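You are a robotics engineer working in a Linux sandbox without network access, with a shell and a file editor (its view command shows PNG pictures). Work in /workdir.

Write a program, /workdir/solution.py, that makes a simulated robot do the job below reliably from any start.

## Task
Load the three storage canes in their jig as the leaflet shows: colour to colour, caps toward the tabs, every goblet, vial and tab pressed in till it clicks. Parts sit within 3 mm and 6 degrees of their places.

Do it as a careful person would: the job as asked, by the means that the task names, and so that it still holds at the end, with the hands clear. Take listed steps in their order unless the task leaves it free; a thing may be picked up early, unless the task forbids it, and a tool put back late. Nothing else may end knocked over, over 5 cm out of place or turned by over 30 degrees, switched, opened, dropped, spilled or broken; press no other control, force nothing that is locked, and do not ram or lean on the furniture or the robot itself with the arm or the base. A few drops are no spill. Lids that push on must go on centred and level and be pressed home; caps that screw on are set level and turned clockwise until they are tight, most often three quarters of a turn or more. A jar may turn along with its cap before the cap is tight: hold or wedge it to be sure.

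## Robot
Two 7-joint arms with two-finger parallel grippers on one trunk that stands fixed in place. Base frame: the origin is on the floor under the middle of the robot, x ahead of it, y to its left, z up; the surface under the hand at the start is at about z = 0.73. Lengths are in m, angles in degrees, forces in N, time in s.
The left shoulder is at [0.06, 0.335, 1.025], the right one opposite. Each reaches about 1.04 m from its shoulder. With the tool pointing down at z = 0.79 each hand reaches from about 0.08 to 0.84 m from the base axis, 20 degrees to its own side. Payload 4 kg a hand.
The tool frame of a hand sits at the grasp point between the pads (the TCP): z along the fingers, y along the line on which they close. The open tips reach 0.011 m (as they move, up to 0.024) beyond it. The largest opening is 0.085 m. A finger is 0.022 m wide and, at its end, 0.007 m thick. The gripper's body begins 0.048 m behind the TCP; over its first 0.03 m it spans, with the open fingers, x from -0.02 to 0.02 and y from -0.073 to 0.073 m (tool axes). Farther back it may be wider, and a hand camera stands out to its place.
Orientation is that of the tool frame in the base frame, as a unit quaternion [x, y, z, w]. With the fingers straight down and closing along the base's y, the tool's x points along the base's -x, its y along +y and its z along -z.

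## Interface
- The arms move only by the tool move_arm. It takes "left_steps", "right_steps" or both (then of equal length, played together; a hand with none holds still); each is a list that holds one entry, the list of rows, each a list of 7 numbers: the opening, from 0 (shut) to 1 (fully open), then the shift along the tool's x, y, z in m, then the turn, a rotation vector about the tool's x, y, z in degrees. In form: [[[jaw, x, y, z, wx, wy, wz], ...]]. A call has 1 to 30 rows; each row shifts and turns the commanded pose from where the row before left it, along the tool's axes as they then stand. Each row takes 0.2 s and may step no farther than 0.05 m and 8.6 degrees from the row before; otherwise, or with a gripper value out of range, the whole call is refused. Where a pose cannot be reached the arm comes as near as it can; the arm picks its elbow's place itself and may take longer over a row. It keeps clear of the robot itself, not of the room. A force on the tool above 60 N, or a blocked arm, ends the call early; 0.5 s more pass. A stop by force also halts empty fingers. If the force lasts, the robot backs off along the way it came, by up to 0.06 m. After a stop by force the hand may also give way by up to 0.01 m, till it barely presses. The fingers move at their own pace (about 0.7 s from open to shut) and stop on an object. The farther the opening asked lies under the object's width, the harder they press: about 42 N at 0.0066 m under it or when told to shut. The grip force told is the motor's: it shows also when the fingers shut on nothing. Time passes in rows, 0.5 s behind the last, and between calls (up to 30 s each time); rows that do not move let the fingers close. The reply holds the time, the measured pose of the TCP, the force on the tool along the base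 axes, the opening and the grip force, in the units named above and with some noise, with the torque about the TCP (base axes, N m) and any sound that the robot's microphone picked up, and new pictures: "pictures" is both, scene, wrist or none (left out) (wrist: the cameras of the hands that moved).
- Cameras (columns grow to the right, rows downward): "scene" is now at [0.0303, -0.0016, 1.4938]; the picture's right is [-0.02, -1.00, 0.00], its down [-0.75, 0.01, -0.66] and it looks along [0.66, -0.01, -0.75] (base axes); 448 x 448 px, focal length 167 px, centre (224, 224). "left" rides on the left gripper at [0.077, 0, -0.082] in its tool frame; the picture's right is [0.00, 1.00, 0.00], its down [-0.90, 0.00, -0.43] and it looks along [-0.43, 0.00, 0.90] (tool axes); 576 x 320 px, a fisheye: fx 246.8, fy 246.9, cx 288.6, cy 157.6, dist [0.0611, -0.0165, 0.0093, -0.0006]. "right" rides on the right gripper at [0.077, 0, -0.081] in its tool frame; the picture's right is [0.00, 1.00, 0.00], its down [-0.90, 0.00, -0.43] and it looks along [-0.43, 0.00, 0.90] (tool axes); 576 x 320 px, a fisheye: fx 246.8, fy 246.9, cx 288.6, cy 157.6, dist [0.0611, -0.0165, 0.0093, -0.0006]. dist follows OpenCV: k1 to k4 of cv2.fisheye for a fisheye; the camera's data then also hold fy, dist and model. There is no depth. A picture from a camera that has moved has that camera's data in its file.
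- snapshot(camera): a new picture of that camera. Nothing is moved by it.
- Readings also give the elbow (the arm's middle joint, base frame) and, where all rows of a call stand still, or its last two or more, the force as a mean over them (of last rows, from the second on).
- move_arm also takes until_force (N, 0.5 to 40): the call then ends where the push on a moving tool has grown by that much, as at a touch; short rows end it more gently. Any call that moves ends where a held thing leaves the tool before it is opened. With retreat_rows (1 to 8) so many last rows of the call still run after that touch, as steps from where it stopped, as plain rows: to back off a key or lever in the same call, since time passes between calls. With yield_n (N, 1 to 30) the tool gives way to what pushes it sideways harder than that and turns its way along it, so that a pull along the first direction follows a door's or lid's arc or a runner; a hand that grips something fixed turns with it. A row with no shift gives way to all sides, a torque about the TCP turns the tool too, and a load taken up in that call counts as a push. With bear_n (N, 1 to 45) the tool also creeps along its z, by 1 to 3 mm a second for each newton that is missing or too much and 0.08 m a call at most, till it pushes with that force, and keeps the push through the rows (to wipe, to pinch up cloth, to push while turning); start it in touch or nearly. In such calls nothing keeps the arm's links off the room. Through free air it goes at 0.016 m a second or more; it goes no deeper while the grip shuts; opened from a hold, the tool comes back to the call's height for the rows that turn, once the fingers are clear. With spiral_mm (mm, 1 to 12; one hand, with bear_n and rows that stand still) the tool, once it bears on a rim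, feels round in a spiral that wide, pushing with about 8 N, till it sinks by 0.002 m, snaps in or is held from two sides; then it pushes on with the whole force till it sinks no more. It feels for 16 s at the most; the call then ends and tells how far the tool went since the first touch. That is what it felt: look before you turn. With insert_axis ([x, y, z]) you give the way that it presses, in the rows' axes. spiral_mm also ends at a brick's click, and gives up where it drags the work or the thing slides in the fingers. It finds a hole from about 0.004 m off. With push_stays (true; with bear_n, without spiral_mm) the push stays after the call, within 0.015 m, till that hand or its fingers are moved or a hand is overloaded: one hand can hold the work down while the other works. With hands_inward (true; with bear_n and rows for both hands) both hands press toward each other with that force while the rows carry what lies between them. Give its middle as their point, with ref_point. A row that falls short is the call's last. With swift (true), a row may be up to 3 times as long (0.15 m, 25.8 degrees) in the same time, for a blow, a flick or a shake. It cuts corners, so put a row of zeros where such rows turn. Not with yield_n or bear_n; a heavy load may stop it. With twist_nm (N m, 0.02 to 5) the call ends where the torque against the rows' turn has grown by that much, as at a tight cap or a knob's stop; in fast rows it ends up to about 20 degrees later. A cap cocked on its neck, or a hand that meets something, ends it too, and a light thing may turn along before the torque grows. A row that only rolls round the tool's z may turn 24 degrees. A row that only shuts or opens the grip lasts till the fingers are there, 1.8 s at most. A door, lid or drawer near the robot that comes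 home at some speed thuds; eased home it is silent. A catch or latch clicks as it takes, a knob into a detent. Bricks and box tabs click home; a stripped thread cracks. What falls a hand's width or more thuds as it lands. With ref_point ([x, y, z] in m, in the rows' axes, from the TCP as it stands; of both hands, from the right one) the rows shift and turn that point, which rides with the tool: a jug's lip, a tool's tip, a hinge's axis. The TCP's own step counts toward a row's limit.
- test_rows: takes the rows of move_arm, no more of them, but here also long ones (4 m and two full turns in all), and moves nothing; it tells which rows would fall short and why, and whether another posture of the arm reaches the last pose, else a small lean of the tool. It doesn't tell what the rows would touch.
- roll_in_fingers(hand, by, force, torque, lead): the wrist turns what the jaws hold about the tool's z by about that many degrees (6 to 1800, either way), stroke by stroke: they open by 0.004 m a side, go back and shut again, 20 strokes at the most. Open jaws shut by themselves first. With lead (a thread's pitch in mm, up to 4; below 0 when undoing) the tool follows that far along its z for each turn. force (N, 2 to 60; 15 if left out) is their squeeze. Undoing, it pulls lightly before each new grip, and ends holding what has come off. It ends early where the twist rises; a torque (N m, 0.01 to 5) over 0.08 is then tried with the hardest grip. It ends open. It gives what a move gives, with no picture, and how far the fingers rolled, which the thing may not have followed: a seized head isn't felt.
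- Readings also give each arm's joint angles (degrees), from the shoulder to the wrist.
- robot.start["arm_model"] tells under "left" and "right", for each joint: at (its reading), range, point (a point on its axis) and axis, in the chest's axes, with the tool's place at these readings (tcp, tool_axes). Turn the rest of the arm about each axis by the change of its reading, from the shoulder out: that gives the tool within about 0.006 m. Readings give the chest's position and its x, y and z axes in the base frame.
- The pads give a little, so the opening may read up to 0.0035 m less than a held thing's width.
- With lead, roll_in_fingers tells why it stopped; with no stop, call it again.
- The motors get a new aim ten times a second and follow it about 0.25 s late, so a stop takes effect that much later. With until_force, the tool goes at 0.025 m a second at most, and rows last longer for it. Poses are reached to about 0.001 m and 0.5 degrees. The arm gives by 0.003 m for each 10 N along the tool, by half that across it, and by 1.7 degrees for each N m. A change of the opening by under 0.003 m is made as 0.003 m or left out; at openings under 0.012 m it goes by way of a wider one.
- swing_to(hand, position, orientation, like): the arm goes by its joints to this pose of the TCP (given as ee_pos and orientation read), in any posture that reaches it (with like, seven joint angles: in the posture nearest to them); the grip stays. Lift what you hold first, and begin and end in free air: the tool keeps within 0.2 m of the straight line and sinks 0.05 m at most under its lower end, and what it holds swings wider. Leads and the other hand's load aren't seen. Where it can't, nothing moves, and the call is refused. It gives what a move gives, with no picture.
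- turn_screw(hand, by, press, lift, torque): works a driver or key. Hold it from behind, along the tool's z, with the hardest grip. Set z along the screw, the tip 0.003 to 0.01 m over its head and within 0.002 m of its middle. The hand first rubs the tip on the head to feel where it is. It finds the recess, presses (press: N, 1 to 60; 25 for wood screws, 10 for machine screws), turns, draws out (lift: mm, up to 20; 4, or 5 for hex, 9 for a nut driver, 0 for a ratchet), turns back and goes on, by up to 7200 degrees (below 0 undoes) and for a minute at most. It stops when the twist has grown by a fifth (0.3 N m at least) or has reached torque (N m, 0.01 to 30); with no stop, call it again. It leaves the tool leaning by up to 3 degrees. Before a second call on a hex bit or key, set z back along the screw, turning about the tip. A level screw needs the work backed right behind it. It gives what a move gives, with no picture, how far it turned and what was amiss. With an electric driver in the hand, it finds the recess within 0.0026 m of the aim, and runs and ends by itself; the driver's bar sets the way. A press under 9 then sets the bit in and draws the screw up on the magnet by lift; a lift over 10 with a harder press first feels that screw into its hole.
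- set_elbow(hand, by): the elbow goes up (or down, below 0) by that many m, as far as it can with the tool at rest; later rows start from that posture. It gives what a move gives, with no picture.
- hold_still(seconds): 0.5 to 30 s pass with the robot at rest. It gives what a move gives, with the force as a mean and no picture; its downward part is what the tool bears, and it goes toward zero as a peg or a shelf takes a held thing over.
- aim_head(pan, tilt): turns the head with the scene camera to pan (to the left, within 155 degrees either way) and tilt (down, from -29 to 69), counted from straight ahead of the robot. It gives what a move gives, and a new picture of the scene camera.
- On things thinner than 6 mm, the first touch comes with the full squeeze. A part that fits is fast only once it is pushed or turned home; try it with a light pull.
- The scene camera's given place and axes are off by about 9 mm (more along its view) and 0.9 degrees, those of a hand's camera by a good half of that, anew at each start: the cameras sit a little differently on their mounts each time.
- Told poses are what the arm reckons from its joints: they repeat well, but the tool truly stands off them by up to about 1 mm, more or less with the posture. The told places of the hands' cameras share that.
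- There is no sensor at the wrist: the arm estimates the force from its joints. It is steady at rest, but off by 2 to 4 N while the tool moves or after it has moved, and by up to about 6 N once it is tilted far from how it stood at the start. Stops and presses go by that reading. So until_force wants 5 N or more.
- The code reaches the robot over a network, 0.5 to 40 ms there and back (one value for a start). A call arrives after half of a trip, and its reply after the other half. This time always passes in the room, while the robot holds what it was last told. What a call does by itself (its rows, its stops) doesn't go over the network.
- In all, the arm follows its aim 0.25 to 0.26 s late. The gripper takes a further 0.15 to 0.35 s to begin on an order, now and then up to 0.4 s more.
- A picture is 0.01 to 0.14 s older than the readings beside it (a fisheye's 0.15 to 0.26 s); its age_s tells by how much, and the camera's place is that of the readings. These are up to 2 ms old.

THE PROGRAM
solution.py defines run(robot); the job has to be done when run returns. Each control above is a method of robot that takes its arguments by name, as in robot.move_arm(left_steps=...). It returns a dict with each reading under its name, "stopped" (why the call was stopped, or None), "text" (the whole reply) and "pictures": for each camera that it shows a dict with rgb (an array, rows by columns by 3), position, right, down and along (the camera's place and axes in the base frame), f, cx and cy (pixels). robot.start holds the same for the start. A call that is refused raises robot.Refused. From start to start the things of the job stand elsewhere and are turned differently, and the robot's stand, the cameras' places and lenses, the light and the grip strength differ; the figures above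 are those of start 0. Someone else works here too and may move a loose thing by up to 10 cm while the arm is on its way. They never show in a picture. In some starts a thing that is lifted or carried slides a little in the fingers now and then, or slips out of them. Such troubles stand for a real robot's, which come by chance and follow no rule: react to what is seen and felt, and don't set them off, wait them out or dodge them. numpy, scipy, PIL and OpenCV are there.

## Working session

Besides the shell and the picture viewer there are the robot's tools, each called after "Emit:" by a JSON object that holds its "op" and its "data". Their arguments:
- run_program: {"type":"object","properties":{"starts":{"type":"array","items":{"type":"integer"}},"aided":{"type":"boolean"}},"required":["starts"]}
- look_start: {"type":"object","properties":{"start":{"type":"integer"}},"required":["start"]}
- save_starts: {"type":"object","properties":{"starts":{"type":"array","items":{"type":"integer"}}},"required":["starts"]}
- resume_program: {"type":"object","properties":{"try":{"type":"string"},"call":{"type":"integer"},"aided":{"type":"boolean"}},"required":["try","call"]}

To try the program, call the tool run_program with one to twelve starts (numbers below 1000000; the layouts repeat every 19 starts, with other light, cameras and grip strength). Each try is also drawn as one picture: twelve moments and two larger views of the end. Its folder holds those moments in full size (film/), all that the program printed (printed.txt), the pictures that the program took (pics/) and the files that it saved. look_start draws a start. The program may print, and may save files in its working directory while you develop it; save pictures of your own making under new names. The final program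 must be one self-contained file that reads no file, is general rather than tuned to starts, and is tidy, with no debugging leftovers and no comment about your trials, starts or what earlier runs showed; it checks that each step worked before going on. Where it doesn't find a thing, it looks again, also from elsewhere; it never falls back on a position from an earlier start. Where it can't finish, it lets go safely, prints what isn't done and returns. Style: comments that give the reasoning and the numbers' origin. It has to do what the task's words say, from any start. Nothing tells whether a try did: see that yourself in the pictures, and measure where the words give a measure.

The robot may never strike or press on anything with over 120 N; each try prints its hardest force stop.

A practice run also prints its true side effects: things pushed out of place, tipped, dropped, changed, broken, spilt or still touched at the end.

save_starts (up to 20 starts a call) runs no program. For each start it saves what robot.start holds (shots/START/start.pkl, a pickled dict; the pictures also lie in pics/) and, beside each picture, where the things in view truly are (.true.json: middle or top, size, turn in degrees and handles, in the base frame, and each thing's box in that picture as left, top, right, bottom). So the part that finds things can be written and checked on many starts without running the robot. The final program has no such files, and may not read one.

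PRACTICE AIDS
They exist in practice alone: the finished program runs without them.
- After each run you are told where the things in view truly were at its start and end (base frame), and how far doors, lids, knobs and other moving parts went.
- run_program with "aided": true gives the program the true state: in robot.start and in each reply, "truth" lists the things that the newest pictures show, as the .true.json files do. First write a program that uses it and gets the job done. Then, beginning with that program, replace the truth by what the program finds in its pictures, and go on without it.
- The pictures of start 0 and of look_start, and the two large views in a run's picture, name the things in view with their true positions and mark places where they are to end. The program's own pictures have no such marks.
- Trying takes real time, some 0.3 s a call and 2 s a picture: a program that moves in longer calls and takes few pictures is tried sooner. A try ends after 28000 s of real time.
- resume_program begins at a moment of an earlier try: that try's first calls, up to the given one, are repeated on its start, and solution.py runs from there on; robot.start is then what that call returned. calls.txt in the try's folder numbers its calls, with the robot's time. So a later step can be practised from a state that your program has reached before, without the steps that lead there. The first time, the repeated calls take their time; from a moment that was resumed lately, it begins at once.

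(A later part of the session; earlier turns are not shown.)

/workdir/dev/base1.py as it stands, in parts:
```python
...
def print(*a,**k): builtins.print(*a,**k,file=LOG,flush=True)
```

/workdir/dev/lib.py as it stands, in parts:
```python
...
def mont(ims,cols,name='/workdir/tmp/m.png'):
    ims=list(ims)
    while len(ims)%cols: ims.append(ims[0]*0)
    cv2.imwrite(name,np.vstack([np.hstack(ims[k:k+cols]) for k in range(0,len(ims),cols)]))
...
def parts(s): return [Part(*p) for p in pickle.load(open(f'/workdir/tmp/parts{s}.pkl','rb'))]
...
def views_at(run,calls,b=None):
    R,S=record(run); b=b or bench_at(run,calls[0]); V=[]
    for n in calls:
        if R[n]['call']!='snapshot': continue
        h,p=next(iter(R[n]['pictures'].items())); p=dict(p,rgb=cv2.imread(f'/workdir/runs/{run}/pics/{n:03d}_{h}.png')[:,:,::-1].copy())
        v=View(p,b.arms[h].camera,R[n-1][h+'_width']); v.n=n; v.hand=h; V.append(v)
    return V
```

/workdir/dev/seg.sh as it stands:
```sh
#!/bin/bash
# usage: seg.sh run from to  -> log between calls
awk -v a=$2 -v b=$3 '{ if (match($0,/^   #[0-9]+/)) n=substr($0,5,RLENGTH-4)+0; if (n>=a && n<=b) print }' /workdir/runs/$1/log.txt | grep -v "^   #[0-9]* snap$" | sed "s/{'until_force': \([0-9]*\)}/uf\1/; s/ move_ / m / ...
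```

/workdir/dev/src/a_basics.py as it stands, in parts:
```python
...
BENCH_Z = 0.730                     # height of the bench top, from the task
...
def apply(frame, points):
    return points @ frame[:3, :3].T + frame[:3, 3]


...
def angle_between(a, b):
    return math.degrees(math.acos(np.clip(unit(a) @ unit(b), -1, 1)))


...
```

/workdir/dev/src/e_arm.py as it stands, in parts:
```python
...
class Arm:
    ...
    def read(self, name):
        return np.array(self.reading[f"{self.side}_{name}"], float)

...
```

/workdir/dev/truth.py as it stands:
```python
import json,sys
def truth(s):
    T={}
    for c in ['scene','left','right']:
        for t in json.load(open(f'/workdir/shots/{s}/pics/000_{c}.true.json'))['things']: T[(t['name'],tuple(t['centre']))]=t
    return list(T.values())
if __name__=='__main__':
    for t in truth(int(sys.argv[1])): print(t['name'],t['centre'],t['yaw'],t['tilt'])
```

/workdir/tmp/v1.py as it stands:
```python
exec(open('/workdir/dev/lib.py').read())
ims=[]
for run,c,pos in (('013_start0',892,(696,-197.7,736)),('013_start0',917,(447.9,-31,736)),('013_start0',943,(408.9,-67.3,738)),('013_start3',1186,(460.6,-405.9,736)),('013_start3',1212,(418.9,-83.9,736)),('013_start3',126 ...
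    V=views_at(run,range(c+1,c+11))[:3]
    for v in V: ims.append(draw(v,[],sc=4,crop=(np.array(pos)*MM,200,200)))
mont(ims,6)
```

View /workdir/tmp/m.png

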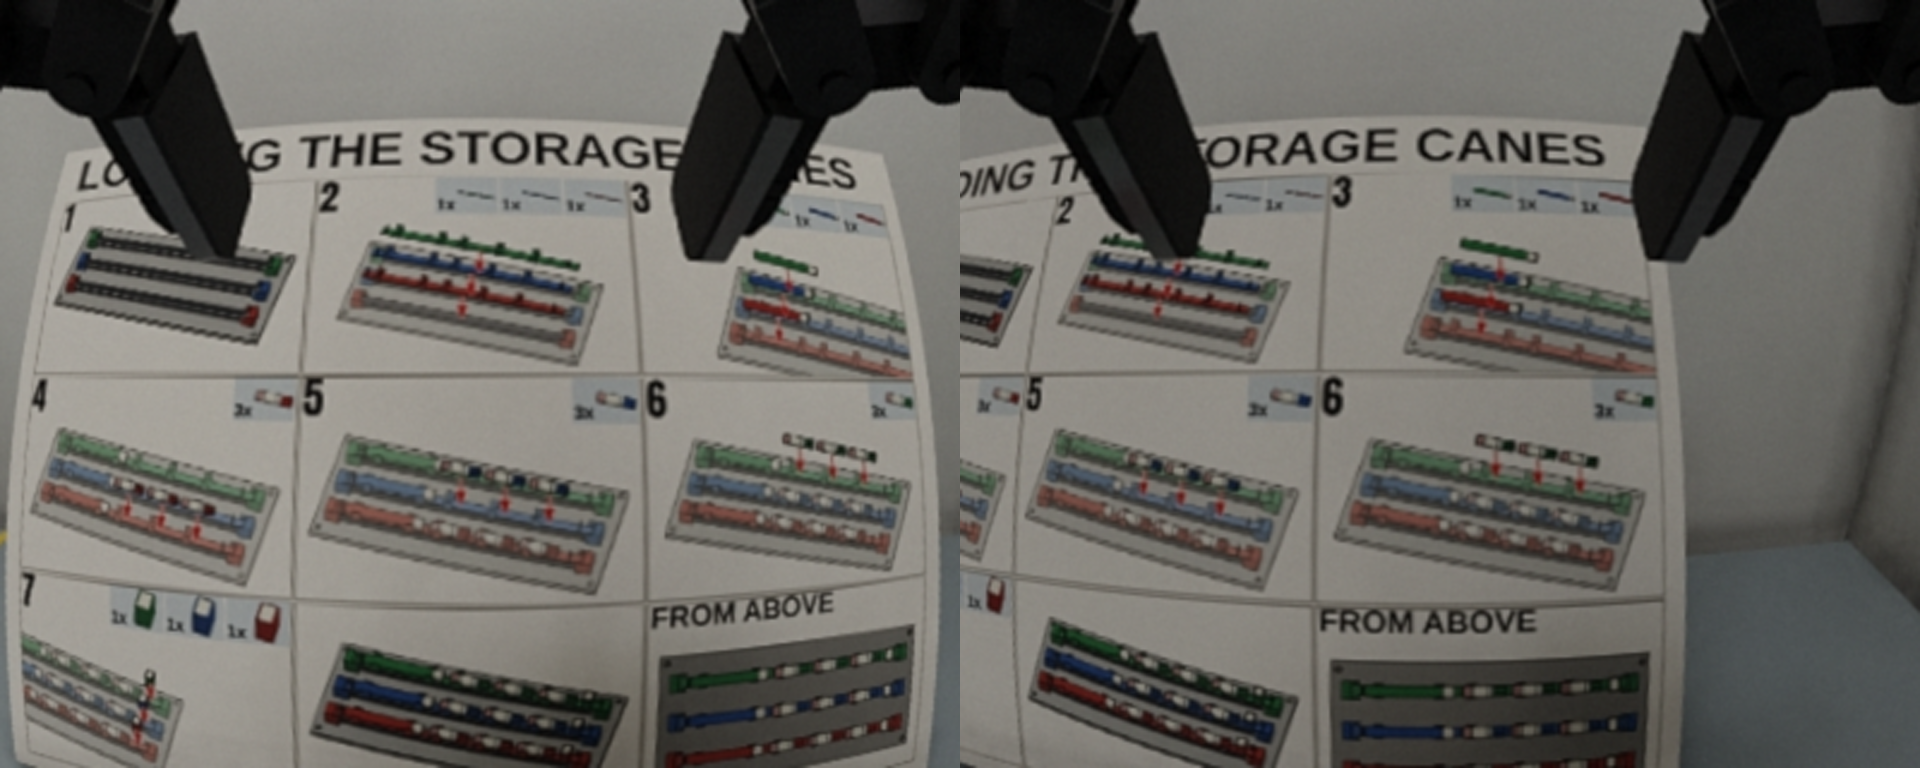

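```bash
cd /workdir && ls runs/013_start0/pics/*.png | sed 's/.*\///' | sort -n | awk -F_ '{printf "%s ",$1}' | cut -c1-1200; echo; grep snapshot runs/013_start0/calls.txt | awk '{printf "%s ",$1}' | cut -c1-1200; echo;  grep -o "#[0-9]* snap" runs/013_start0/log.txt | tr -d '#a-z\n' | cut -c1-1200; grep -c refused runs/013_start0/log.txt; cat runs/013_start0/pics/910_right.json
```

```text
000 000 000 006 009 013 017 020 024 027 031 034 038 041 045 048 053 057 061 065 068 072 075 079 082 086 090 093 096 102 105 108 121 124 127 133 149 152 155 160 178 181 184 189 205 208 211 216 232 235 238 244 261 264 267 273 282 285 295 298 301 307 317 320 329 332 335 339 342 345 351 361 364 373 376 379 382 386 389 395 404 407 417 420 423 426 429 432 438 447 450 469 472 475 481 490 493 517 520 523 530 539 542 556 559 563 568 577 580 601 604 607 613 623 626 642 645 649 655 664 667 686 689 692 698 707 710 732 735 738 744 753 756 774 777 780 786 795 798 817 820 823 829 838 841 865 868 871 877 886 889 910 913 916 922 931 934 950 953 956 961 975 978 981 988 1002 1005 1008 1014 1029 1032 1035 1041 1059 1062 1065 1070 1079 1082 1102 1105 1109 1115 1130 1133 1136 1142 1151 1154 1200 1203 1206 1211 1220 1223 1259 1262 1265 1270 1285 1288 1291 1297 1306 1309 1316 1319 1358 1361 1364 1367 1370 1373 

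4 7 10 13 16 19 22 25 28 31 34 37 40 44 47 50 53 56 59 62 65 68 71 74 77 80 84 87 90 100 103 106 111 125 128 131 136 151 154 157 162 176 179 182 187 201 204 207 213 228 231 234 239 248 251 260 263 266 272 281 284 293 296 299 302 305 308 314 323 326 335 338 341 344 347 350 356 365 368 377 380 383 386 389 392 397 406 409 427 430 433 439 448 451 474 477 480 486 495 498 512 515 518 523 532 535 555 558 561 567 576 579 595 598 601 607 616 619 637 640 643 649 658 661 682 685 688 694 703 706 723 726 729 735 744 747 765 768 771 777 786 789 812 815 818 824 833 836 856 859 862 868 877 880 895 898 901 906 920 923 926 932 946 949 952 958 972 975 978 984 1000 1003 1006 1011 1020 1023 1043 1046 1049 1055 1070 1073 1076 1082 1091 1094 1139 1142 1145 1150 1159 1162 1197 1200 1203 1208 1223 1226 1229 1235 1244 1247 1254 1257 1295 1298 1301 1304 1307 1310 

4 7 10 13 16 19 22 25 28 31 34 37 40 44 47 50 53 56 59 62 65 68 71 74 77 80 84 87 90 100 103 106 111 125 128 131 136 151 154 157 162 176 179 182 187 201 204 207 213 228 231 234 239 248 251 260 263 266 272 281 284 293 296 299 302 305 308 314 323 326 335 338 341 344 347 350 356 365 368 377 380 383 386 389 392 397 406 409 427 430 433 439 448 451 474 477 480 486 495 498 512 515 518 523 532 535 555 558 561 567 576 579 595 598 601 607 616 619 637 640 643 649 658 661 682 685 688 694 703 706 723 726 729 735 744 747 765 768 771 777 786 789 812 815 818 824 833 836 856 859 862 868 877 880 895 898 901 906 920 923 926 932 946 949 952 958 972 975 978 984 1000 1003 1006 1011 1020 1023 1043 1046 1049 1055 1070 1073 1076 1082 1091 1094 1139 1142 1145 1150 1159 1162 1197 1200 1203 1208 1223 1226 1229 1235 1244 1247 1254 1257 1295 1298 1301 1304 1307 1310 
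1
{"position": [0.4031, -0.1719, 0.9044], "right": [-1.0, 0.0011, -0.0023], "down": [0.0, 0.9016, 0.4327], "along": [0.0025, 0.4327, -0.9016], "f": 246.8, "cx": 288.6, "cy": 157.6, "fy": 246.9, "dist": [0.0611, -0.0165, 0.0093, -0.0006], "model": "fisheye", "age_s": 0.232}
```

```bash
cd /workdir && python3 - <<'EOF'
s=open('dev/lib.py').read()
s=s.replace("V=[]\n    for n in calls:\n        if R[n]","V=[]\n    snaps=sorted(n for n in R if isinstance(n,int) and R[n]['call']=='snapshot'); files=sorted((f for f in glob.glob(f'/workdir/runs/{run}/pics/*.png') if '/000_' not in f),key=lambda f:int(f.split('/')[-1].split('_')[0]))[-len(snaps):]\n    for n in calls:\n        if n not in R: continue\n        if R[n]")
s=s.replace("cv2.imread(f'/workdir/runs/{run}/pics/{n:03d}_{h}.png')","cv2.imread(files[snaps.index(n)])")
open('dev/lib.py','w').write(s)
EOF
OMP_NUM_THREADS=1 python3 tmp/v1.py
```

```text
(no output)
```

View /workdir/tmp/m.png

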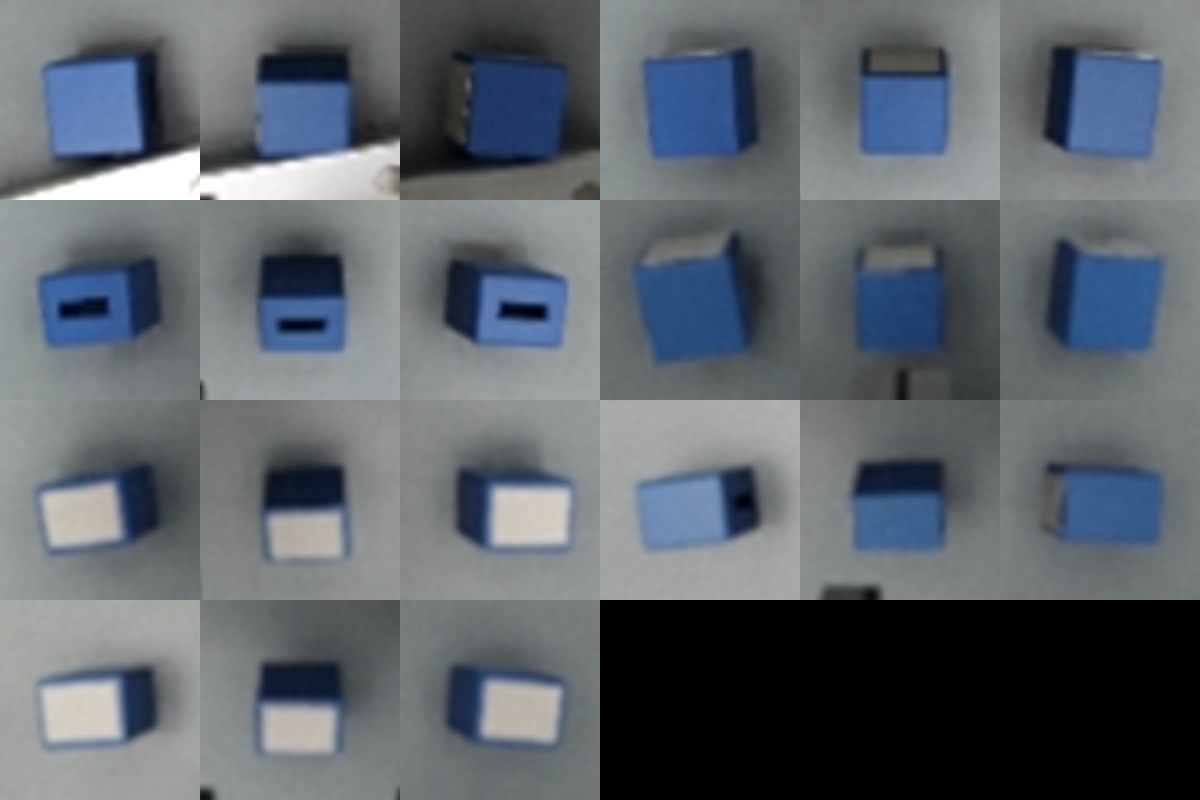

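```bash
cd /workdir && dev/seg.sh 013_start3 1062 1186 150 | sed 's/"stopped in row.*/STOP/' | grep -v "swing" | head -135
```

```text
 #1062 m l t1716 [391.7 -56.5 822.8] F [-1.5, -4.3, 0.5] w 0.0264 
>> handle =========== red tab [416.6 -30.2 738.5] ypr [-134.6 0. -0. ] seat 131.2 call 1062
<< best left SEAT cost 0.4 grasp 0.1 w16.0 open28.0 slant 10>9 tool [419.6 -27.2 760.7] ypr [-134.6 -10. 180. ] (1s cpu)
 #1065 m l t1732 [410. 55.1 826.5] F [-0.75, -1.13, 0.16] w 0.0264 
 #1068 m l t1734 [407.4 -40.2 826.6] F [0.98, -0.7, 0.09] w 0.0264 
 #1071 m l t1737 [502.3 -36.3 826.2] F [-0.77, -0.85, -0.13] w 0.0264 
<< refit True 3 views q0.65 [413.9 -32.2 738.7] ypr [-132.1 0.9 -1.4] (1s cpu)
<< best left SEAT cost 0.4 grasp 0.1 w16.0 open28.0 slant 9>9 tool [416.9 -29.7 761. ] ypr [-131.8 -9.1 178.6] (1s cpu)
 #1073 m l t1740 [502.3 -36.3 826.2] F [-0.81, -0.84, -0.11] w 0.0384 
 #1074 m l t1741 [502.3 -36.3 826.2] F [-0.82, -0.84, -0.13] w 0.0284 
 #1076 m l t1744 [420.9 -26.9 790.5] F [-0.6, -0.3, 0.1] w 0.0284 uf9 
 #1077 m l t1745 [420.9 -27.2 790.7] F [-0.63, -0.33, 0.17] w 0.0284 
last look 0.71 [-0.43 0.11 -0.19] rot [ 0.04 0.75 -0.16]
 #1079 m l t1746 [421. -26.6 785.4] F [-0.6, -1.2, -0.5] w 0.0284 
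 #1080 m l t1748 [417.3 -29.5 760.7] F [-0.6, -0.4, 0.9] w 0.0284 uf7 
 #1081 m l t1749 [417.3 -29.5 760.8] F [-0.6, -0.42, 0.92] w 0.016 
 #1082 m l t1750 [418.2 -29.8 776.8] F [0.0, -0.8, -1.1] w 0.016 uf30 
 #1083 m l t1752 [417.8 -29.8 830.4] F [-0.7, -0.5, 0.2] w 0.016 
<< pick ok
 #1085 m l t1757 [ 533.8 -177.4 806.1] F [-0.8, 0.2, -0.7] w 0.016 
 #1086 m l t1757 [ 534.5 -177.5 806.4] F [-0.41, -0.05, -0.61] w 0.016 
 #1088 m l t1759 [ 488. -177.5 806.5] F [-0.3, -1.0, -0.4] w 0.016 
 #1089 m l t1760 [ 488.2 -177.4 806.3] F [-0.36, -0.94, -0.28] w 0.016 
held 0.54 [-1.59 -0. -0.3 ] rot [-0.04 -4.79 0.04]
held 0.56 [-1.58 -0. -0.32] rot [-0.04 -4.51 0.05]
seat 0.57 [ 0. -0.68 0.01] rot [-0. -0. -0.]
 #1091 m l t1761 [ 510.7 -176.7 805.5] F [-1.0, -0.5, -0.3] w 0.016 
 #1092 m l t1762 [ 510.4 -177.4 796.1] F [-0.6, -0.5, -1.8] w 0.016 
 #1093 m l t1764 [ 511. -178.1 786.8] F [-1.3, -0.3, 4.5] w 0.016 uf7 
landed 6.2
 #1094 m l t1765 [ 510.5 -178. 807.1] F [-0.8, -1.0, -1.2] w 0.016 
 #1095 m l t1766 [ 534.4 -177.6 806.3] F [-0.4, -2.0, -1.5] w 0.016 
 #1096 m l t1767 [ 534. -177.7 806.4] F [-0.23, -1.99, -1.08] w 0.016 
 #1098 m l t1768 [ 487.6 -178. 807.5] F [-0.8, -1.3, -0.1] w 0.016 
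 #1099 m l t1769 [ 487.5 -177.7 806.9] F [-0.51, -1.19, -0.02] w 0.016 
held 0.53 [-0. 0. 0.02] rot [-0.03 -0.28 0.04]
held 0.54 [-0.01 0. 0.01] rot [-0.03 -0.14 0.04]
seat 0.49 [-0.02 -0.38 0. ] rot [-0. -0. 0.02]
 #1101 m l t1770 [ 510.9 -177.5 806. ] F [-1.0, -2.0, 0.3] w 0.016 
 #1102 m l t1771 [ 510.9 -177.8 795.3] F [-0.4, -0.9, 0.4] w 0.016 
 #1103 m l t1773 [ 511.3 -178.2 786.6] F [-0.5, -1.1, 5.0] w 0.016 uf7 
landed 6.0
 #1104 m l t1775 [ 510.8 -177.6 807.8] F [-0.7, -0.9, -1.2] w 0.016 
 #1105 m l t1776 [ 534.5 -177. 807.4] F [-1.0, -0.5, 0.3] w 0.016 
 #1106 m l t1776 [ 534.3 -177. 807.2] F [-1.02, -0.48, 0.23] w 0.016 
 #1108 m l t1778 [ 488.2 -177.2 807.4] F [-0.5, -0.6, -0.8] w 0.016 
 #1109 m l t1778 [ 488.4 -177.2 807. ] F [-0.52, -0.6, -0.75] w 0.016 
held 0.52 [-0.02 0. -0. ] rot [-0.03 -0.04 0.04]
held 0.55 [ 0. 0. -0.] rot [-0. 0.06 0. ]
seat 0.53 [-0.04 -0.42 -0.03] rot [ 0. -0. 0.04]
 #1111 m l t1780 [ 510.4 -176.9 806.9] F [-1.0, -1.2, 0.5] w 0.016 
 #1112 m l t1781 [ 510.6 -177.5 795.8] F [-1.0, -2.0, 0.1] w 0.016 
 #1113 m l t1783 [ 511. -177.8 786.7] F [-1.9, -2.0, 5.5] w 0.016 uf7 
landed 6.1
 #1114 m l t1784 [ 511. -176.6 807.8] F [-0.7, -0.7, -1.0] w 0.016 
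 #1115 m l t1785 [ 510.3 -177.2 830.8] F [-0.4, -0.6, -1.0] w 0.016 
>> put_aside TROUBLE
 #1117 m l t1791 [417.7 -25.3 775. ] F [-0.7, -0.6, 0.2] w 0.016 uf9 
 #1118 m l t1793 [417.4 -25.8 765.5] F [0.0, -0.7, 0.3] w 0.016 uf6 [STOP
 #1119 m l t1794 [417.3 -25.8 765.5] F [0.09, -0.77, 0.04] w 0.026 
 #1120 m l t1796 [417.8 -23.9 785.4] F [-1.5, -2.0, -0.9] w 0.026 
 #1121 m l t1797 [417.6 -24. 825.1] F [-0.1, -1.2, -0.3] w 0.026 
>> handle =========== red tab [417.3 -29.3 738.5] ypr [-89.8 0. -0. ] seat 131.2 call 1121
<< best left SEAT cost 0.4 grasp 0.1 w16.0 open28.0 slant 9>9 tool [417.3 -25.1 760.7] ypr [-89.8 -10. 180. ] (1s cpu)
 #1123 m l t1800 [352.2 26.2 826.2] F [-0.69, -2.18, 0.19] w 0.026 
 #1126 m l t1803 [417.6 -43. 826.6] F [-0.78, -1.33, -0.29] w 0.026 
 #1129 m l t1805 [482.3 26.7 826.7] F [0.17, -1.29, -0.04] w 0.026 
<< refit True 3 views q0.75 [416.9 -27.8 738.5] ypr [-89.6 0.3 0.7] (1s cpu)
<< best left SEAT cost 0.4 grasp 0.1 w16.0 open28.0 slant 9>9 tool [416.6 -23.7 760.7] ypr [ -89.8 -9.7 -179.3] (1s cpu)
 #1131 m l t1808 [482.3 26.7 826.7] F [0.21, -1.3, -0.05] w 0.038 
 #1132 m l t1809 [482.3 26.7 826.7] F [0.21, -1.3, -0.05] w 0.028 
 #1134 m l t1812 [417. -18.8 789.9] F [-1.1, -0.3, 0.6] w 0.028 uf9 
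 #1135 m l t1813 [417. -18.9 790.3] F [-1.09, -0.42, 0.66] w 0.028 
last look 0.76 [-0.45 0. -0.25] rot [-0.01 0.72 -0. ]
 #1137 m l t1814 [416.4 -18.4 785.3] F [-0.9, -0.2, 0.0] w 0.028 
 #1138 m l t1816 [417. -23.6 760.8] F [-0.5, 0.1, 0.3] w 0.028 uf7 
 #1139 m l t1817 [416.9 -23.6 760.8] F [-0.56, 0.12, 0.35] w 0.016 
 #1140 m l t1819 [417.1 -24.1 776. ] F [-0.8, 0.2, -1.8] w 0.016 uf30 
 #1141 m l t1820 [416.3 -23.5 830.9] F [-0.9, -0.2, -1.5] w 0.016 
<< pick ok
 #1143 m l t1824 [ 535.4 -177.2 806.1] F [-0.7, -1.7, -1.4] w 0.016 
 #1144 m l t1825 [ 534.9 -177.4 806.3] F [-0.68, -1.64, -1.49] w 0.016 
 #1146 m l t1826 [ 488.6 -177.9 807.4] F [-0.3, -0.7, -0.8] w 0.016 
 #1147 m l t1827 [ 488.7 -177.6 806.6] F [-0.21, -0.77, -0.81] w 0.016 
held 0.45 [ 0.26 -0. 0.1 ] rot [ 0.07 -0.4 -0.11]
held 0.46 [ 0.26 -0. 0.11] rot [ 0.03 -0.52 -0.05]
seat 0.42 [-0. -0.23 0.01] rot [-0. -0. -0.]
 #1149 m l t1828 [ 511.6 -177.9 806.9] F [0.0, -0.9, -0.8] w 0.016 
 #1150 m l t1829 [ 511.5 -177.9 795. ] F [-1.0, -0.2, -1.4] w 0.016 
 #1151 m l t1831 [ 511.6 -177.8 782.2] F [-1.4, -0.2, 0.3] w 0.016 uf7 
landed 1.6
 #1152 m l t1832 [ 511.7 -177.8 782.1] F [-1.73, 0.16, 1.71] w 0.016 
 #1153 m l t1833 [ 511.7 -178.1 782. ] F [-2.56, 0.94, 4.48] w 0.016 
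 #1154 m l t1834 [ 511.7 -178.2 782. ] F [-3.07, 1.6, 5.9] w 0.016 
 #1155 m l t1836 [ 511.6 -178.3 781.9] F [-2.67, 2.08, 8.22] w 0.016 
 #1156 m l t1837 [ 511.8 -178.3 781.8] F [-4.2, 3.1, 9.91] w 0.016 
 #1157 m l t1838 [ 511.8 -178.3 781.7] F [-3.95, 3.63, 12.33] w 0.016 
 #1158 m l t1839 [ 511.8 -178.3 781.7] F [-4.38, 4.19, 13.76] w 0.016 
 #1159 m l t1840 [ 512. -178.2 781.5] F [-5.2, 5.18, 16.36] w 0.016 
 #1160 m l t1841 [ 512. -178.2 781.5] F [-5.73, 5.77, 17.86] w 0.016 
 #1161 m l t1842 [ 512. -178.2 781.4] F [-6.54, 6.68, 20.19] w 0.016 
 #1162 m l t1844 [ 512.1 -178.2 781.4] F [-7.17, 7.38, 22.02] w 0.016 
 #1163 m l t1845 [ 512.1 -178.2 781.4] F [-7.62, 7.94, 23.39] w 0.016 
 #1164 m l t1846 [ 511.8 -178.2 781.7] F [-3.0, 2.7, 8.6] w 0.016 
 #1165 m l t1847 [ 511.5 -177.9 782. ] F [-1.47, -0.01, -0.48] w 0.0264 
 #1166 m l t1849 [ 511.2 -174.8 795.6] F [-1.1, -1.9, -1.4] w 0.0264 
 #1167 m l t1850 [ 511.4 -175.2 825.9] F [-0.3, -1.7, -0.5] w 0.0264 
>> press_home TROUBLE
 #1168 m l t1851 [ 511.1 -175.1 824.6] F [-0.17, -1.81, -0.57] w 0.0 
 #1169 m l t1852 [ 511.4 -182.4 810.5] F [-1.2, -1.1, 0.1] w 0.0 
 #1170 m l t1854 [ 511.8 -182.1 792.6] F [-0.1, -1.7, -0.4] w 0.0 uf7 
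 #1171 m l t1855 [ 512.1 -182.4 792.4] F [-0.37, -1.47, 0.72] w 0.0 
 #1172 m l t1856 [ 512.2 -182.4 792.3] F [-0.68, -1.08, 2.84] w 0.0 
 #1173 m l t1858 [ 512.5 -182.6 792.3] F [-1.4, -0.17, 5.46] w 0.0 
 #1174 m l t1859 [ 512.3 -182.7 792.2] F [-0.9, -0.04, 6.64] w 0.0 
 #1175 m l t1860 [ 512.8 -182.8 792.1] F [-2.06, 1.2, 9.5] w 0.0 
 #1176 m l t1861 [ 512.8 -182.8 792. ] F [-1.86, 1.49, 10.83] w 0.0 
 #1177 m l t1862 [ 512.8 -182.8 792. ] F [-2.13, 1.91, 12.11] w 0.0 
 #1178 m l t1863 [ 513. -182.8 791.9] F [-2.87, 2.88, 14.66] w 0.0 
 #1179 m l t1864 [ 513.1 -182.8 791.8] F [-3.31, 3.41, 16.04] w 0.0 
 #1180 m l t1866 [ 513.4 -182.8 791.7] F [-3.97, 4.33, 18.59] w 0.0 
 #1181 m l t1867 [ 513.3 -182.8 791.7] F [-3.23, 4.28, 19.79] w 0.0 
 #1182 m l t1868 [ 513.5 -182.8 791.6] F [-3.7, 5.02, 22.07] w 0.0 
 #1183 m l t1869 [ 513.6 -182.7 791.5] F [-3.59, 4.12, 23.0] w 0.0 
 #1184 m l t1870 [ 512.9 -182.6 791.1] F [-4.93, 7.01, 25.84] w 0.0 ['heard: snap']
 #1185 m l t1871 [ 512.1 -182.4 791.1] F [-1.2, 2.0, 8.7] w 0.0 
 #1186 m l t1872 [ 511.9 -182.1 823.7] F [0.5, -0.9, -0.5] w 0.0 
>> handle =========== blue tab [ 461.1 -404.8 734.7] ypr [ 39. 83.8 -43.5] seat 131.2 call 1186
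<< best right bench cost 7.6 grasp 1.8 w16.0 open28.0 slant 16>55 tool [ 460.1 -398.3 759.7] ypr [ 81.1 15.4 175.6] (1s cpu)
```

```bash
cd /workdir && cat > tmp/v2.py <<'EOF'
exec(open('/workdir/dev/lib.py').read())
ims=[]
for run,cs in (('013_start0',(1091,1094)),('013_start0',(1244,1247)),('013_start3',range(1084,1092)),('013_start3',range(1094,1101))):
    V=views_at(run,cs)[:2]
    for v in V: ims.append(cv2.resize(np.clip(v.rgb,0,255).astype(np.uint8)[20:220,188:388,::-1],None,fx=2.4,fy=2.4,interpolation=cv2.INTER_CUBIC)); print(v.n)
mont(ims,4)
EOF
OMP_NUM_THREADS=1 python3 tmp/v2.py
```

```text
1091
1094
1244
1247
1087
1090
1097
1100
```

View /workdir/tmp/m.png

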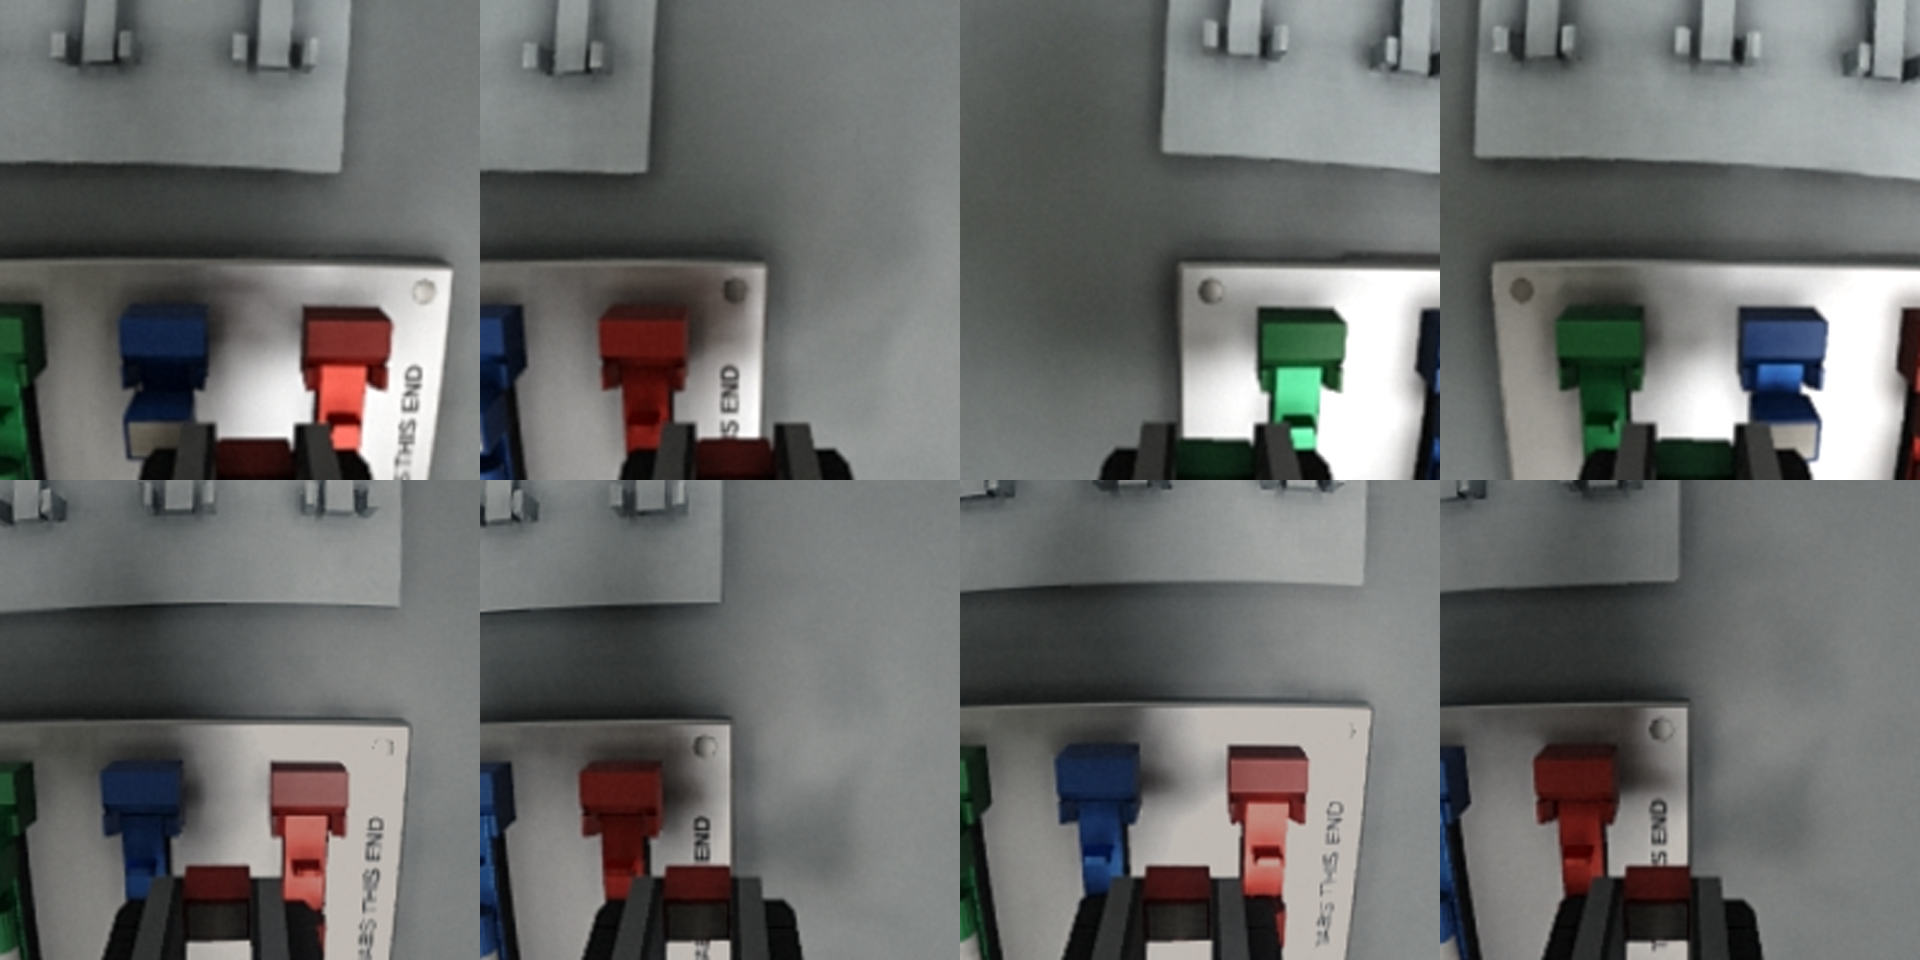

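```bash
cd /workdir && grep -hE "=====|^held|landed" runs/013_start3/log.txt runs/012_start3/log.txt | sed 's/  */ /g; s/>> handle =========== //; s/ypr.*seat/seat/' | cut -c1-90 | awk '/^held/{c++; if(c%2==0) next} {printf "%s%s", (/call/?"\n":" | "), $0}' | cut -c1-200; dev/seg.sh 013_start3 455 470 260 | tail -12
```

```text
red cane [760.8 -49.1 741.6] seat 0 call 71 | held 0.62 [-0.75 -0.25 0.67] rot [-0.05 -1.96 -0.19] | landed 0.1
blue cane [680.3 -49.3 742.1] seat 0 call 113 | held 0.81 [-0.48 0.16 0.26] rot [0.12 0.15 0.14] | landed -0.5
green cane [720.2 -49.2 741.3] seat 0 call 154 | held 0.73 [ 0.33 -0.39 0.58] rot [ 0.12 0.03 -0.09] | landed 1.1
green goblet [ 339. -124.2 736.3] seat -87.7 call 196 | held 0.70 [-0.15 -0.19 -0.06] rot [0.01 0.26 0.1 ] | landed 1.5
blue goblet [ 406.7 -310.5 735.8] seat -87.7 call 231 | held 0.90 [-0.22 -0.51 1.29] rot [ 0.04 -2.09 0.24] | landed 3.0
red goblet [ 643.1 -411.1 736.5] seat -87.7 call 273 | held 0.80 [-0.24 -0.41 -0.77] rot [0.01 0.01 0.29] | landed 2.3
red vial [733.8 250.6 737.4] seat -11 call 313 | held 0.98 [0.23 0.13 0.27] rot [-0. 0.44 -0.12] | landed 2.1
red vial [352. 94.8 736. ] seat 41 call 352 | held 0.95 [ 0.14 -0.47 0.32] rot [ 0.03 -0.27 -0.05] | landed 2.2
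red vial [459.7 27.8 740. ] seat 93 call 397 | held 0.78 [ 0.08 -0.33 0.92] rot [ 0. 0.18 -0.27] | landed 2.0
blue vial [563.3 250.6 748.8] seat -11 call 442
blue vial [870.6 234.2 736.9] seat -11 call 476
blue vial [870.4 234.3 736.2] seat -11 call 500
blue vial [766.1 194.3 736.8] seat -11 call 528 | held 0.92 [ 0.18 -0.4 0.33] rot [ 0.02 -0.47 0.15] | landed 1.7
blue vial [583.2 128.8 736.7] seat 41 call 573
blue vial [417.5 30.4 736.2] seat 41 call 598 | held 0.95 [ 0.12 -0.33 0. ] rot [ 0.01 0.05 -0.01] | landed 2.2
blue vial [337.7 -29.7 736.2] seat 93 call 632 | held 0.95 [ 0.14 -0.16 0.3 ] rot [ 0.01 0.01 -0.04] | landed 1.6
green vial [593.7 316.8 736.8] seat -11 call 673 | held 0.95 [ 0.08 -0.91 -0.86] rot [ 0.04 -0.96 -0.12] | landed 1.9
green vial [426.6 187. 736.1] seat 41 call 708 | held 0.92 [ 0.18 -0.79 -0.36] rot [ 0.03 -0.41 0.29] | landed 1.2
green vial [643.8 103. 736.1] seat 93 call 750
green vial [417.4 29.9 736.2] seat 93 call 775 | held 0.91 [ 0.46 -0.35 0.15] rot [0.02 0.51 0.05] | landed 1.2
green tab [413.2 -74.2 736.2] seat 131.2 call 810
green tab [416.5 -29.7 738.5] seat 131.2 call 836
green tab [416.8 -29. 738.5] seat 131.2 call 863
green tab [417.7 -30.3 738.5] seat 131.2 call 889 | held 0.47 [ 0.37 -0. 0.05] rot [ 0.05 0.38 -0.08] | landed 2.5
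red tab [ 692.4 -244.4 735. ] seat 131.2 call 931
red tab [435.3 -81.6 740.3] seat 131.2 call 967
red tab [417.4 -89.9 738. ] seat 131.2 call 992
red tab [ 326.1 -188. 733.9] seat 131.2 call 1026
red tab [416.6 -30.2 738.5] seat 131.2 call 1062 | held 0.54 [-1.59 -0. -0.3 ] rot [-0.04 -4.79 0.04] | landed 6.2 | held 0.53 [-0. 0. 0.02] rot [-0.03 -0.28 0.04] | landed 6.0 | held 0.52 [-0.02 0. -
red tab [417.3 -29.3 738.5] seat 131.2 call 1121 | held 0.45 [ 0.26 -0. 0.1 ] rot [ 0.07 -0.4 -0.11] | landed 1.6
blue tab [ 461.1 -404.8 734.7] seat 131.2 call 1186
blue tab [417.1 -89.6 736. ] seat 131.2 call 1212
blue tab [418.9 -83.9 736.4] seat 131.2 call 1233
blue tab [417.1 -89.9 738.5] seat 131.2 call 1268
blue tab [417.2 -89.9 738.5] seat 131.2 call 1294
blue tab [414.5 -89.3 726.2] seat 131.2 call 1303 | held 0.67 [ 0.11 -0.28 -0.39] rot [ 0.16 0.87 -0.15] | landed 2.5
red cane [760.7 -49.3 741.8] seat 0 call 71 | held 0.66 [-0.63 -0.15 0.75] rot [-0.04 0.14 -0.14] | landed -0.3
blue cane [680.4 -48.9 741.8] seat 0 call 113 | held 0.83 [-0.37 -0.28 -0.09] rot [0.32 1.07 0.17] | landed 0.5
green cane [720.4 -49.2 741.5] seat 0 call 154 | held 0.75 [ 0.6 -0.61 -0.74] rot [-0. -1.5 0.09] | landed -0.3
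green goblet [ 338.6 -124.2 735.5] seat -87.7 call 196 | held 0.74 [ 0.17 -0.18 -0.45] rot [0.01 0.49 0.14] | landed 1.8
blue goblet [ 406.7 -310.6 735.9] seat -87.7 call 236 | held 0.86 [ 1.17 0.01 -1.48] rot [0.01 1.22 0.23] | landed 1.9
red goblet [ 642.9 -410.9 736.7] seat -87.7 call 273 | held 0.87 [ 0.68 -0.64 -1. ] rot [0.04 1.07 0.07] | landed 1.3
 #460 m l t715 [574.7 246.4 770.1] F [0.41, -0.86, 0.36] w 0.0124 
 #461 m l t716 [574.3 246.6 785.9] F [-0.5, -1.3, -1.2] w 0.0124 uf30 
 #462 m l t718 [573.7 246.7 828.2] F [-0.3, -0.5, -1.1] w 0.0124 
<< pick ok
 #463 swing l t720 [588.3 132.2 827.5] F [-1.1, -1.7, -1.0] w 0.0 ['stopped (left hand): the held thing left the tool; the commanded pose is now the measured one']
>> lose TROUBLE
 #464 m l t721 [590.3 136.7 848.3] F [0.2, -1.4, -1.2] w 0.0 
>> search TROUBLE blue vial
 #465 swing l t728 [657.5 194. 898.4] F [-0.8, -1.1, -1.2] w 0.0 
 #466 m l t728 [657.3 193.9 898.1] F [-0.76, -1.04, -1.17] w 0.0 
 #468 swing l t730 [657. 53.8 897.8] F [-0.5, 0.0, -0.6] w 0.0 
 #469 m l t730 [656.9 53.9 897.7] F [-0.5, 0.11, -0.56] w 0.0 
```

```bash
cd /workdir && grep -n "held thing left" -B3 -A0 runs/013_start3/log.txt | sed 's/  */ /g' | cut -c1-120; python3 - <<'EOF'
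import collections
for run in ('013_start0','013_start3'):
    T=collections.Counter(); N=collections.Counter(); prev=None
    for l in open(f'/workdir/runs/{run}/calls.txt'):
        p=l.split()
        if not p[0].isdigit(): continue
        t=float(p[1]); 
        if prev: T[p[3]]+=t-prev; N[p[3]]+=1
        prev=t
    print(run,{k:(N[k],round(T[k])) for k in T})
EOF
head -3 runs/013_start0/calls.txt; ls runs/013_start3; tail -5 runs/013_start3/printed.txt
```

```text
561- #461 move_ l t716 [574.3 246.6 785.9] F [-0.5, -1.3, -1.2] w 0.0124 {'until_force': 30} 
562- #462 move_ l t718 [573.7 246.7 828.2] F [-0.3, -0.5, -1.1] w 0.0124 
563-<< pick ok (0s cpu)
564: #463 swing l t720 [588.3 132.2 827.5] F [-1.1, -1.7, -1.0] w 0.0 ['stopped (left hand): the held thing left the too
--
1177- #952 move_ r t1475 [ 688.6 -237. 829.6] F [-0.6, 0.5, -1.9] w 0.0164 
1178-<< pick ok (0s cpu)
1179- #953 swing r t1482 [ 541. -127.4 831.1] F [-0.5, 0.5, -0.9] w 0.0164 
1180: #954 swing r t1488 [426.7 -72.4 823. ] F [0.4, 1.5, -2.1] w 0.0 ['stopped (right hand): the held thing left the to
--
1251- #1011 move_ r t1617 [418.4 -96.7 775.2] F [0.3, 0.3, 0.2] w 0.012 {'until_force': 30} 
1252- #1012 move_ r t1619 [418. -96.6 829.6] F [-0.6, 0.3, -0.1] w 0.012 
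1253-<< pick ok (0s cpu)
1254: #1013 swing r t1622 [359.5 -98. 826.2] F [0.4, 0.6, -0.4] w 0.0 ['stopped (right hand): the held thing left the to
013_start0 {'swing_to': (211, 843), 'move_arm': (889, 1151), 'snapshot': (210, 6)}
013_start3 {'swing_to': (249, 1049), 'move_arm': (867, 1142), 'snapshot': (244, 7)}
1 6.2 s swing_to
2 20.1 s swing_to
3 20.8 s move_arm
calls.txt
film
film.png
log.txt
pics
printed.txt
record.pkl
solution.py
solution.py:2019: UserWarning: Gimbal lock detected. Setting third angle to zero since it is not possible to uniquely determine all angles.
  if before: log('>>', name, before(self, *a, **k))
solution.py:2021: UserWarning: Gimbal lock detected. Setting third angle to zero since it is not possible to uniquely determine all angles.
  if after: log('<<', name, after(r, self, *a, **k), '(%.0fs cpu)' % (time.process_time() - t))
```

```bash
cd /workdir && cat dev/t_find.py dev/par.sh dev/sub.py; cat dev/t_plan.py; python3 dev/truth.py 3 | grep -i tab; cat > tmp/h.py <<'EOF'
exec(open('/workdir/dev/lib.py').read())
for s in range(19):
    P=parts(s); h=[(round((apply(p.frame,p.shape.corners)[:,2].max()-BENCH_Z)*1000),str(p)) for p in P]; print(s,sorted(h)[-2:], [round(angle_between(p.frame[:3,2],Z)) for p in P if p.kind=='tab'], [round(t['tilt']) for t in truth(s) if 'tab' in t['name']])
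EOF
python3 tmp/h.py
```

```text
exec(open('/workdir/dev/lib.py').read())
NAME={'cane':'storage cane','goblet':'straw goblet','vial':'practice vial','tab':'cane tab'}
wanted={(k,c):3 if k=='vial' else 1 for k in NAME for c in COLOURS}
res={}
for s in map(int,sys.argv[1:]):
    jig,V=survey(s); t=time.time(); o=pose(jig[:3,3]); DEBUG.clear()
    scene=[(FURNITURE,o),(BENCH,o),(ODDMENTS,o),(JIG,jig)]
    F=find_parts(V,jig[:2,3]+BENCH_LOW,jig[:2,3]+BENCH_HIGH,scene,wanted)
    t1=time.time(); TR=find_trays(V,jig[:2,3]+BENCH_LOW,jig[:2,3]+BENCH_HIGH,scene+[p.item for p in F]); pickle.dump([(TRAYS.index(a),b) for a,b in TR],open(f'/workdir/tmp/trays{s}.pkl','wb'))
    T=truth(s); out=[]; qs={}
    for p in F:
        c=p.frame[:3,3]+(p.frame[:3,2]*0.0064 if p.kind=='cane' else 0)
        cand=[x for x in T if x['name']==COLOUR_NAME[p.colour]+' '+NAME[p.kind]]
        d=[np.linalg.norm(c-x['centre']) for x in cand]; qs.setdefault(p.kind,[]).append(p.quality)
        if not d or min(d)>0.02:
            out.append('[%s? %s q%.2f]'%(p,np.round(c*1000).astype(int),p.quality)); continue
        x=cand[int(np.argmin(d))]; dy=(heading(p.frame[:3,0])-x['yaw']+180)%360-180
        if p.kind=='tab': dy=(heading(p.frame[:3,2])-x['yaw'])%360-180
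        if min(d)>0.003 or abs(dy)>5 or (p.kind=='tab' and abs(p.frame[2,0])<0.99) or p.quality<0.45: out.append('%s d%s yaw%.0f q%.2f;'%(p,np.round((c-x['centre'])*1000).astype(int),dy,p.quality))
    print(s,len(F),'%.0f+%.0fs'%(t1-t,time.time()-t1),' '.join('%s%.2f'%(k[0],min(q)) for k,q in qs.items()),'| trays',np.round(DEBUG,2),'|',' '.join(out),flush=True)
    pickle.dump([(p.kind,p.colour,p.frame) for p in F],open(f'/workdir/tmp/parts{s}.pkl','wb'))
#!/bin/bash
# usage: par.sh script.py  -> all 19 layouts on two cores
export OMP_NUM_THREADS=1 OPENBLAS_NUM_THREADS=1; cd /workdir
python3 $1 0 1 2 3 4 5 6 7 8 9 > tmp/a.txt 2>&1 & python3 $1 10 11 12 13 14 15 16 17 18 > tmp/b.txt 2>&1; wait; cat tmp/a.txt tmp/b.txt
def sub(p,a,b):
    p='/workdir/dev/'+p; s=open(p).read(); assert s.count(a)==1,(p,s.count(a),a); open(p,'w').write(s.replace(a,b))
exec(open('/workdir/dev/lib.py').read())
PL={'goblet':[(-88,8.2)],'vial':[(-11,8.2),(41,8.2),(93,8.2)],'tab':[(131,10.5)],'cane':[(0,0)]}
def show(p,b,t):
    tag=COLOUR_NAME[p.colour][0]+p.kind[0]
    if b is None: return tag+':NONE'+('/%.0fs'%t if t>4 else '')
    sl=angle_between(b.grasp.tool[:3,2],-Z); s2=angle_between((b.end@b.grasp.grip)[:3,2],-Z)
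    if b.seated and b.cost<2.5 and t<4: return ''
    return '%s:%s%s%.1f'%(tag,b.side[0].upper(),'s' if b.seated else 'b',b.cost)+('/%d>%d°'%(sl,s2) if max(sl,s2)>4 else '')+('/w%d'%(b.grasp.width*1000) if p.kind=='cane' or b.grasp.width>0.02 else '')+('/%.0fs'%t if t>4 else '')
for s in map(int,sys.argv[1:]):
    jig=jig_of(s); o=pose(jig[:3,3]); P=parts(s); room=Room(jig); out=[]; t0=time.time(); done=[]
    for p in P:
        if p.kind=='tab':   # lay it as the truth has it
            p.frame=laid((*p.frame[:2,3],0.736),heading(p.frame[:3,np.argmin(np.abs(p.frame[2,:3]))]))@turn(Y,90)
    def onjig(p):
        loc=apply(inverse(jig)@p.frame,p.shape.skin); return p.kind!='cane' and ((np.abs(loc[:,0])<0.165)&(np.abs(loc[:,1])<0.07)).any()
    def plan(p,seat):
        t=time.time(); scene=[(FURNITURE,o),(BENCH,o),(ODDMENTS,o),(JIG,jig)]+trays(s)+[q.item for q in P if q is not p]
        b=Planner(room,scene,p,seat).best(('right','left')); out.append(show(p,b,time.time()-t)); return b
    for p in P:
        if onjig(p):
            b=plan(p,None); out[-1]='*'+out[-1]
            p.frame=b.end if b else laid((*free_spots(o[:3,3],[q.item for q in P]+[(JIG,jig)],p)[0],0.7362),-90)
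    for kind,c in itertools.product(KINDS,COLOURS):
        for p,(x,z) in zip(sorted([p for p in P if (p.kind,p.colour)==(kind,c)],key=lambda p:-p.frame[1,3]),PL[kind]):
            seat=jig@pose((x*MM,RAIL_Y[c]*MM,(RAIL_TOP+z)*MM))
            for k in range(4):
                b=plan(p,seat)
                if b is None or b.seated: break
                e=b.end
                if p.kind in('tab','cane'):   # settle on the nearest face
                    k=np.abs(e[2,:3]).argmax(); a=e[:3,k]*np.sign(e[2,k]); e=pose(e[:3,3])@turn(unit(np.cross(a,Z)),angle_between(a,Z))@pose(axes=e[:3,:3])
                p.frame=shifted(e,Z*(BENCH_Z-apply(e,p.shape.corners)[:,2].min()))
            p.frame=seat
    print(s,'%.0fs'%(time.time()-t0),' '.join(x for x in out if x),flush=True)
red cane tab [0.691, -0.245, 0.736] 107.0 90
blue cane tab [0.46, -0.405, 0.736] -98.0 90
0 [(25, 'green cane'), (26, 'red cane')] [89, 89, 83] [90, 90]
1 [(26, 'green cane'), (35, 'blue cane')] [83, 84, 88] [90, 90]
2 [(25, 'red cane'), (26, 'green cane')] [85, 84, 89] [90, 90]
3 [(25, 'green cane'), (25, 'red cane')] [87, 85, 85] [90, 90]
4 [(25, 'red cane'), (27, 'red vial')] [87, 169, 98] [90, 90]
5 [(26, 'blue cane'), (26, 'green cane')] [90, 87, 88] [90, 90]
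6 [(26, 'green cane'), (26, 'red cane')] [88, 84, 87] [90, 90]
7 [(26, 'red cane'), (30, 'red vial')] [84, 86, 88] [90, 90]
8 [(26, 'green cane'), (26, 'red cane')] [92, 75, 89] [90, 90]
9 [(26, 'red cane'), (27, 'blue cane')] [88, 75, 89] [90, 90]
10 [(26, 'red cane'), (30, 'blue cane')] [86, 87, 84] [90, 90]
11 [(25, 'red cane'), (26, 'blue cane')] [86, 84, 86] [90, 90]
12 [(25, 'blue cane'), (26, 'green cane')] [122, 90, 90] [90, 90]
13 [(26, 'red cane'), (27, 'blue cane')] [84, 82, 79] [90, 90]
14 [(25, 'blue cane'), (25, 'red cane')] [89, 165, 99] [90, 90]
15 [(26, 'blue cane'), (26, 'green cane')] [85, 86, 88] [90, 90]
16 [(26, 'green cane'), (26, 'red cane')] [86, 86, 88] [90, 90]
17 [(25, 'green cane'), (30, 'red cane')] [79, 84, 98] [90, 90]
18 [(26, 'green cane'), (26, 'red cane')] [82, 84, 90] [90, 90]
```

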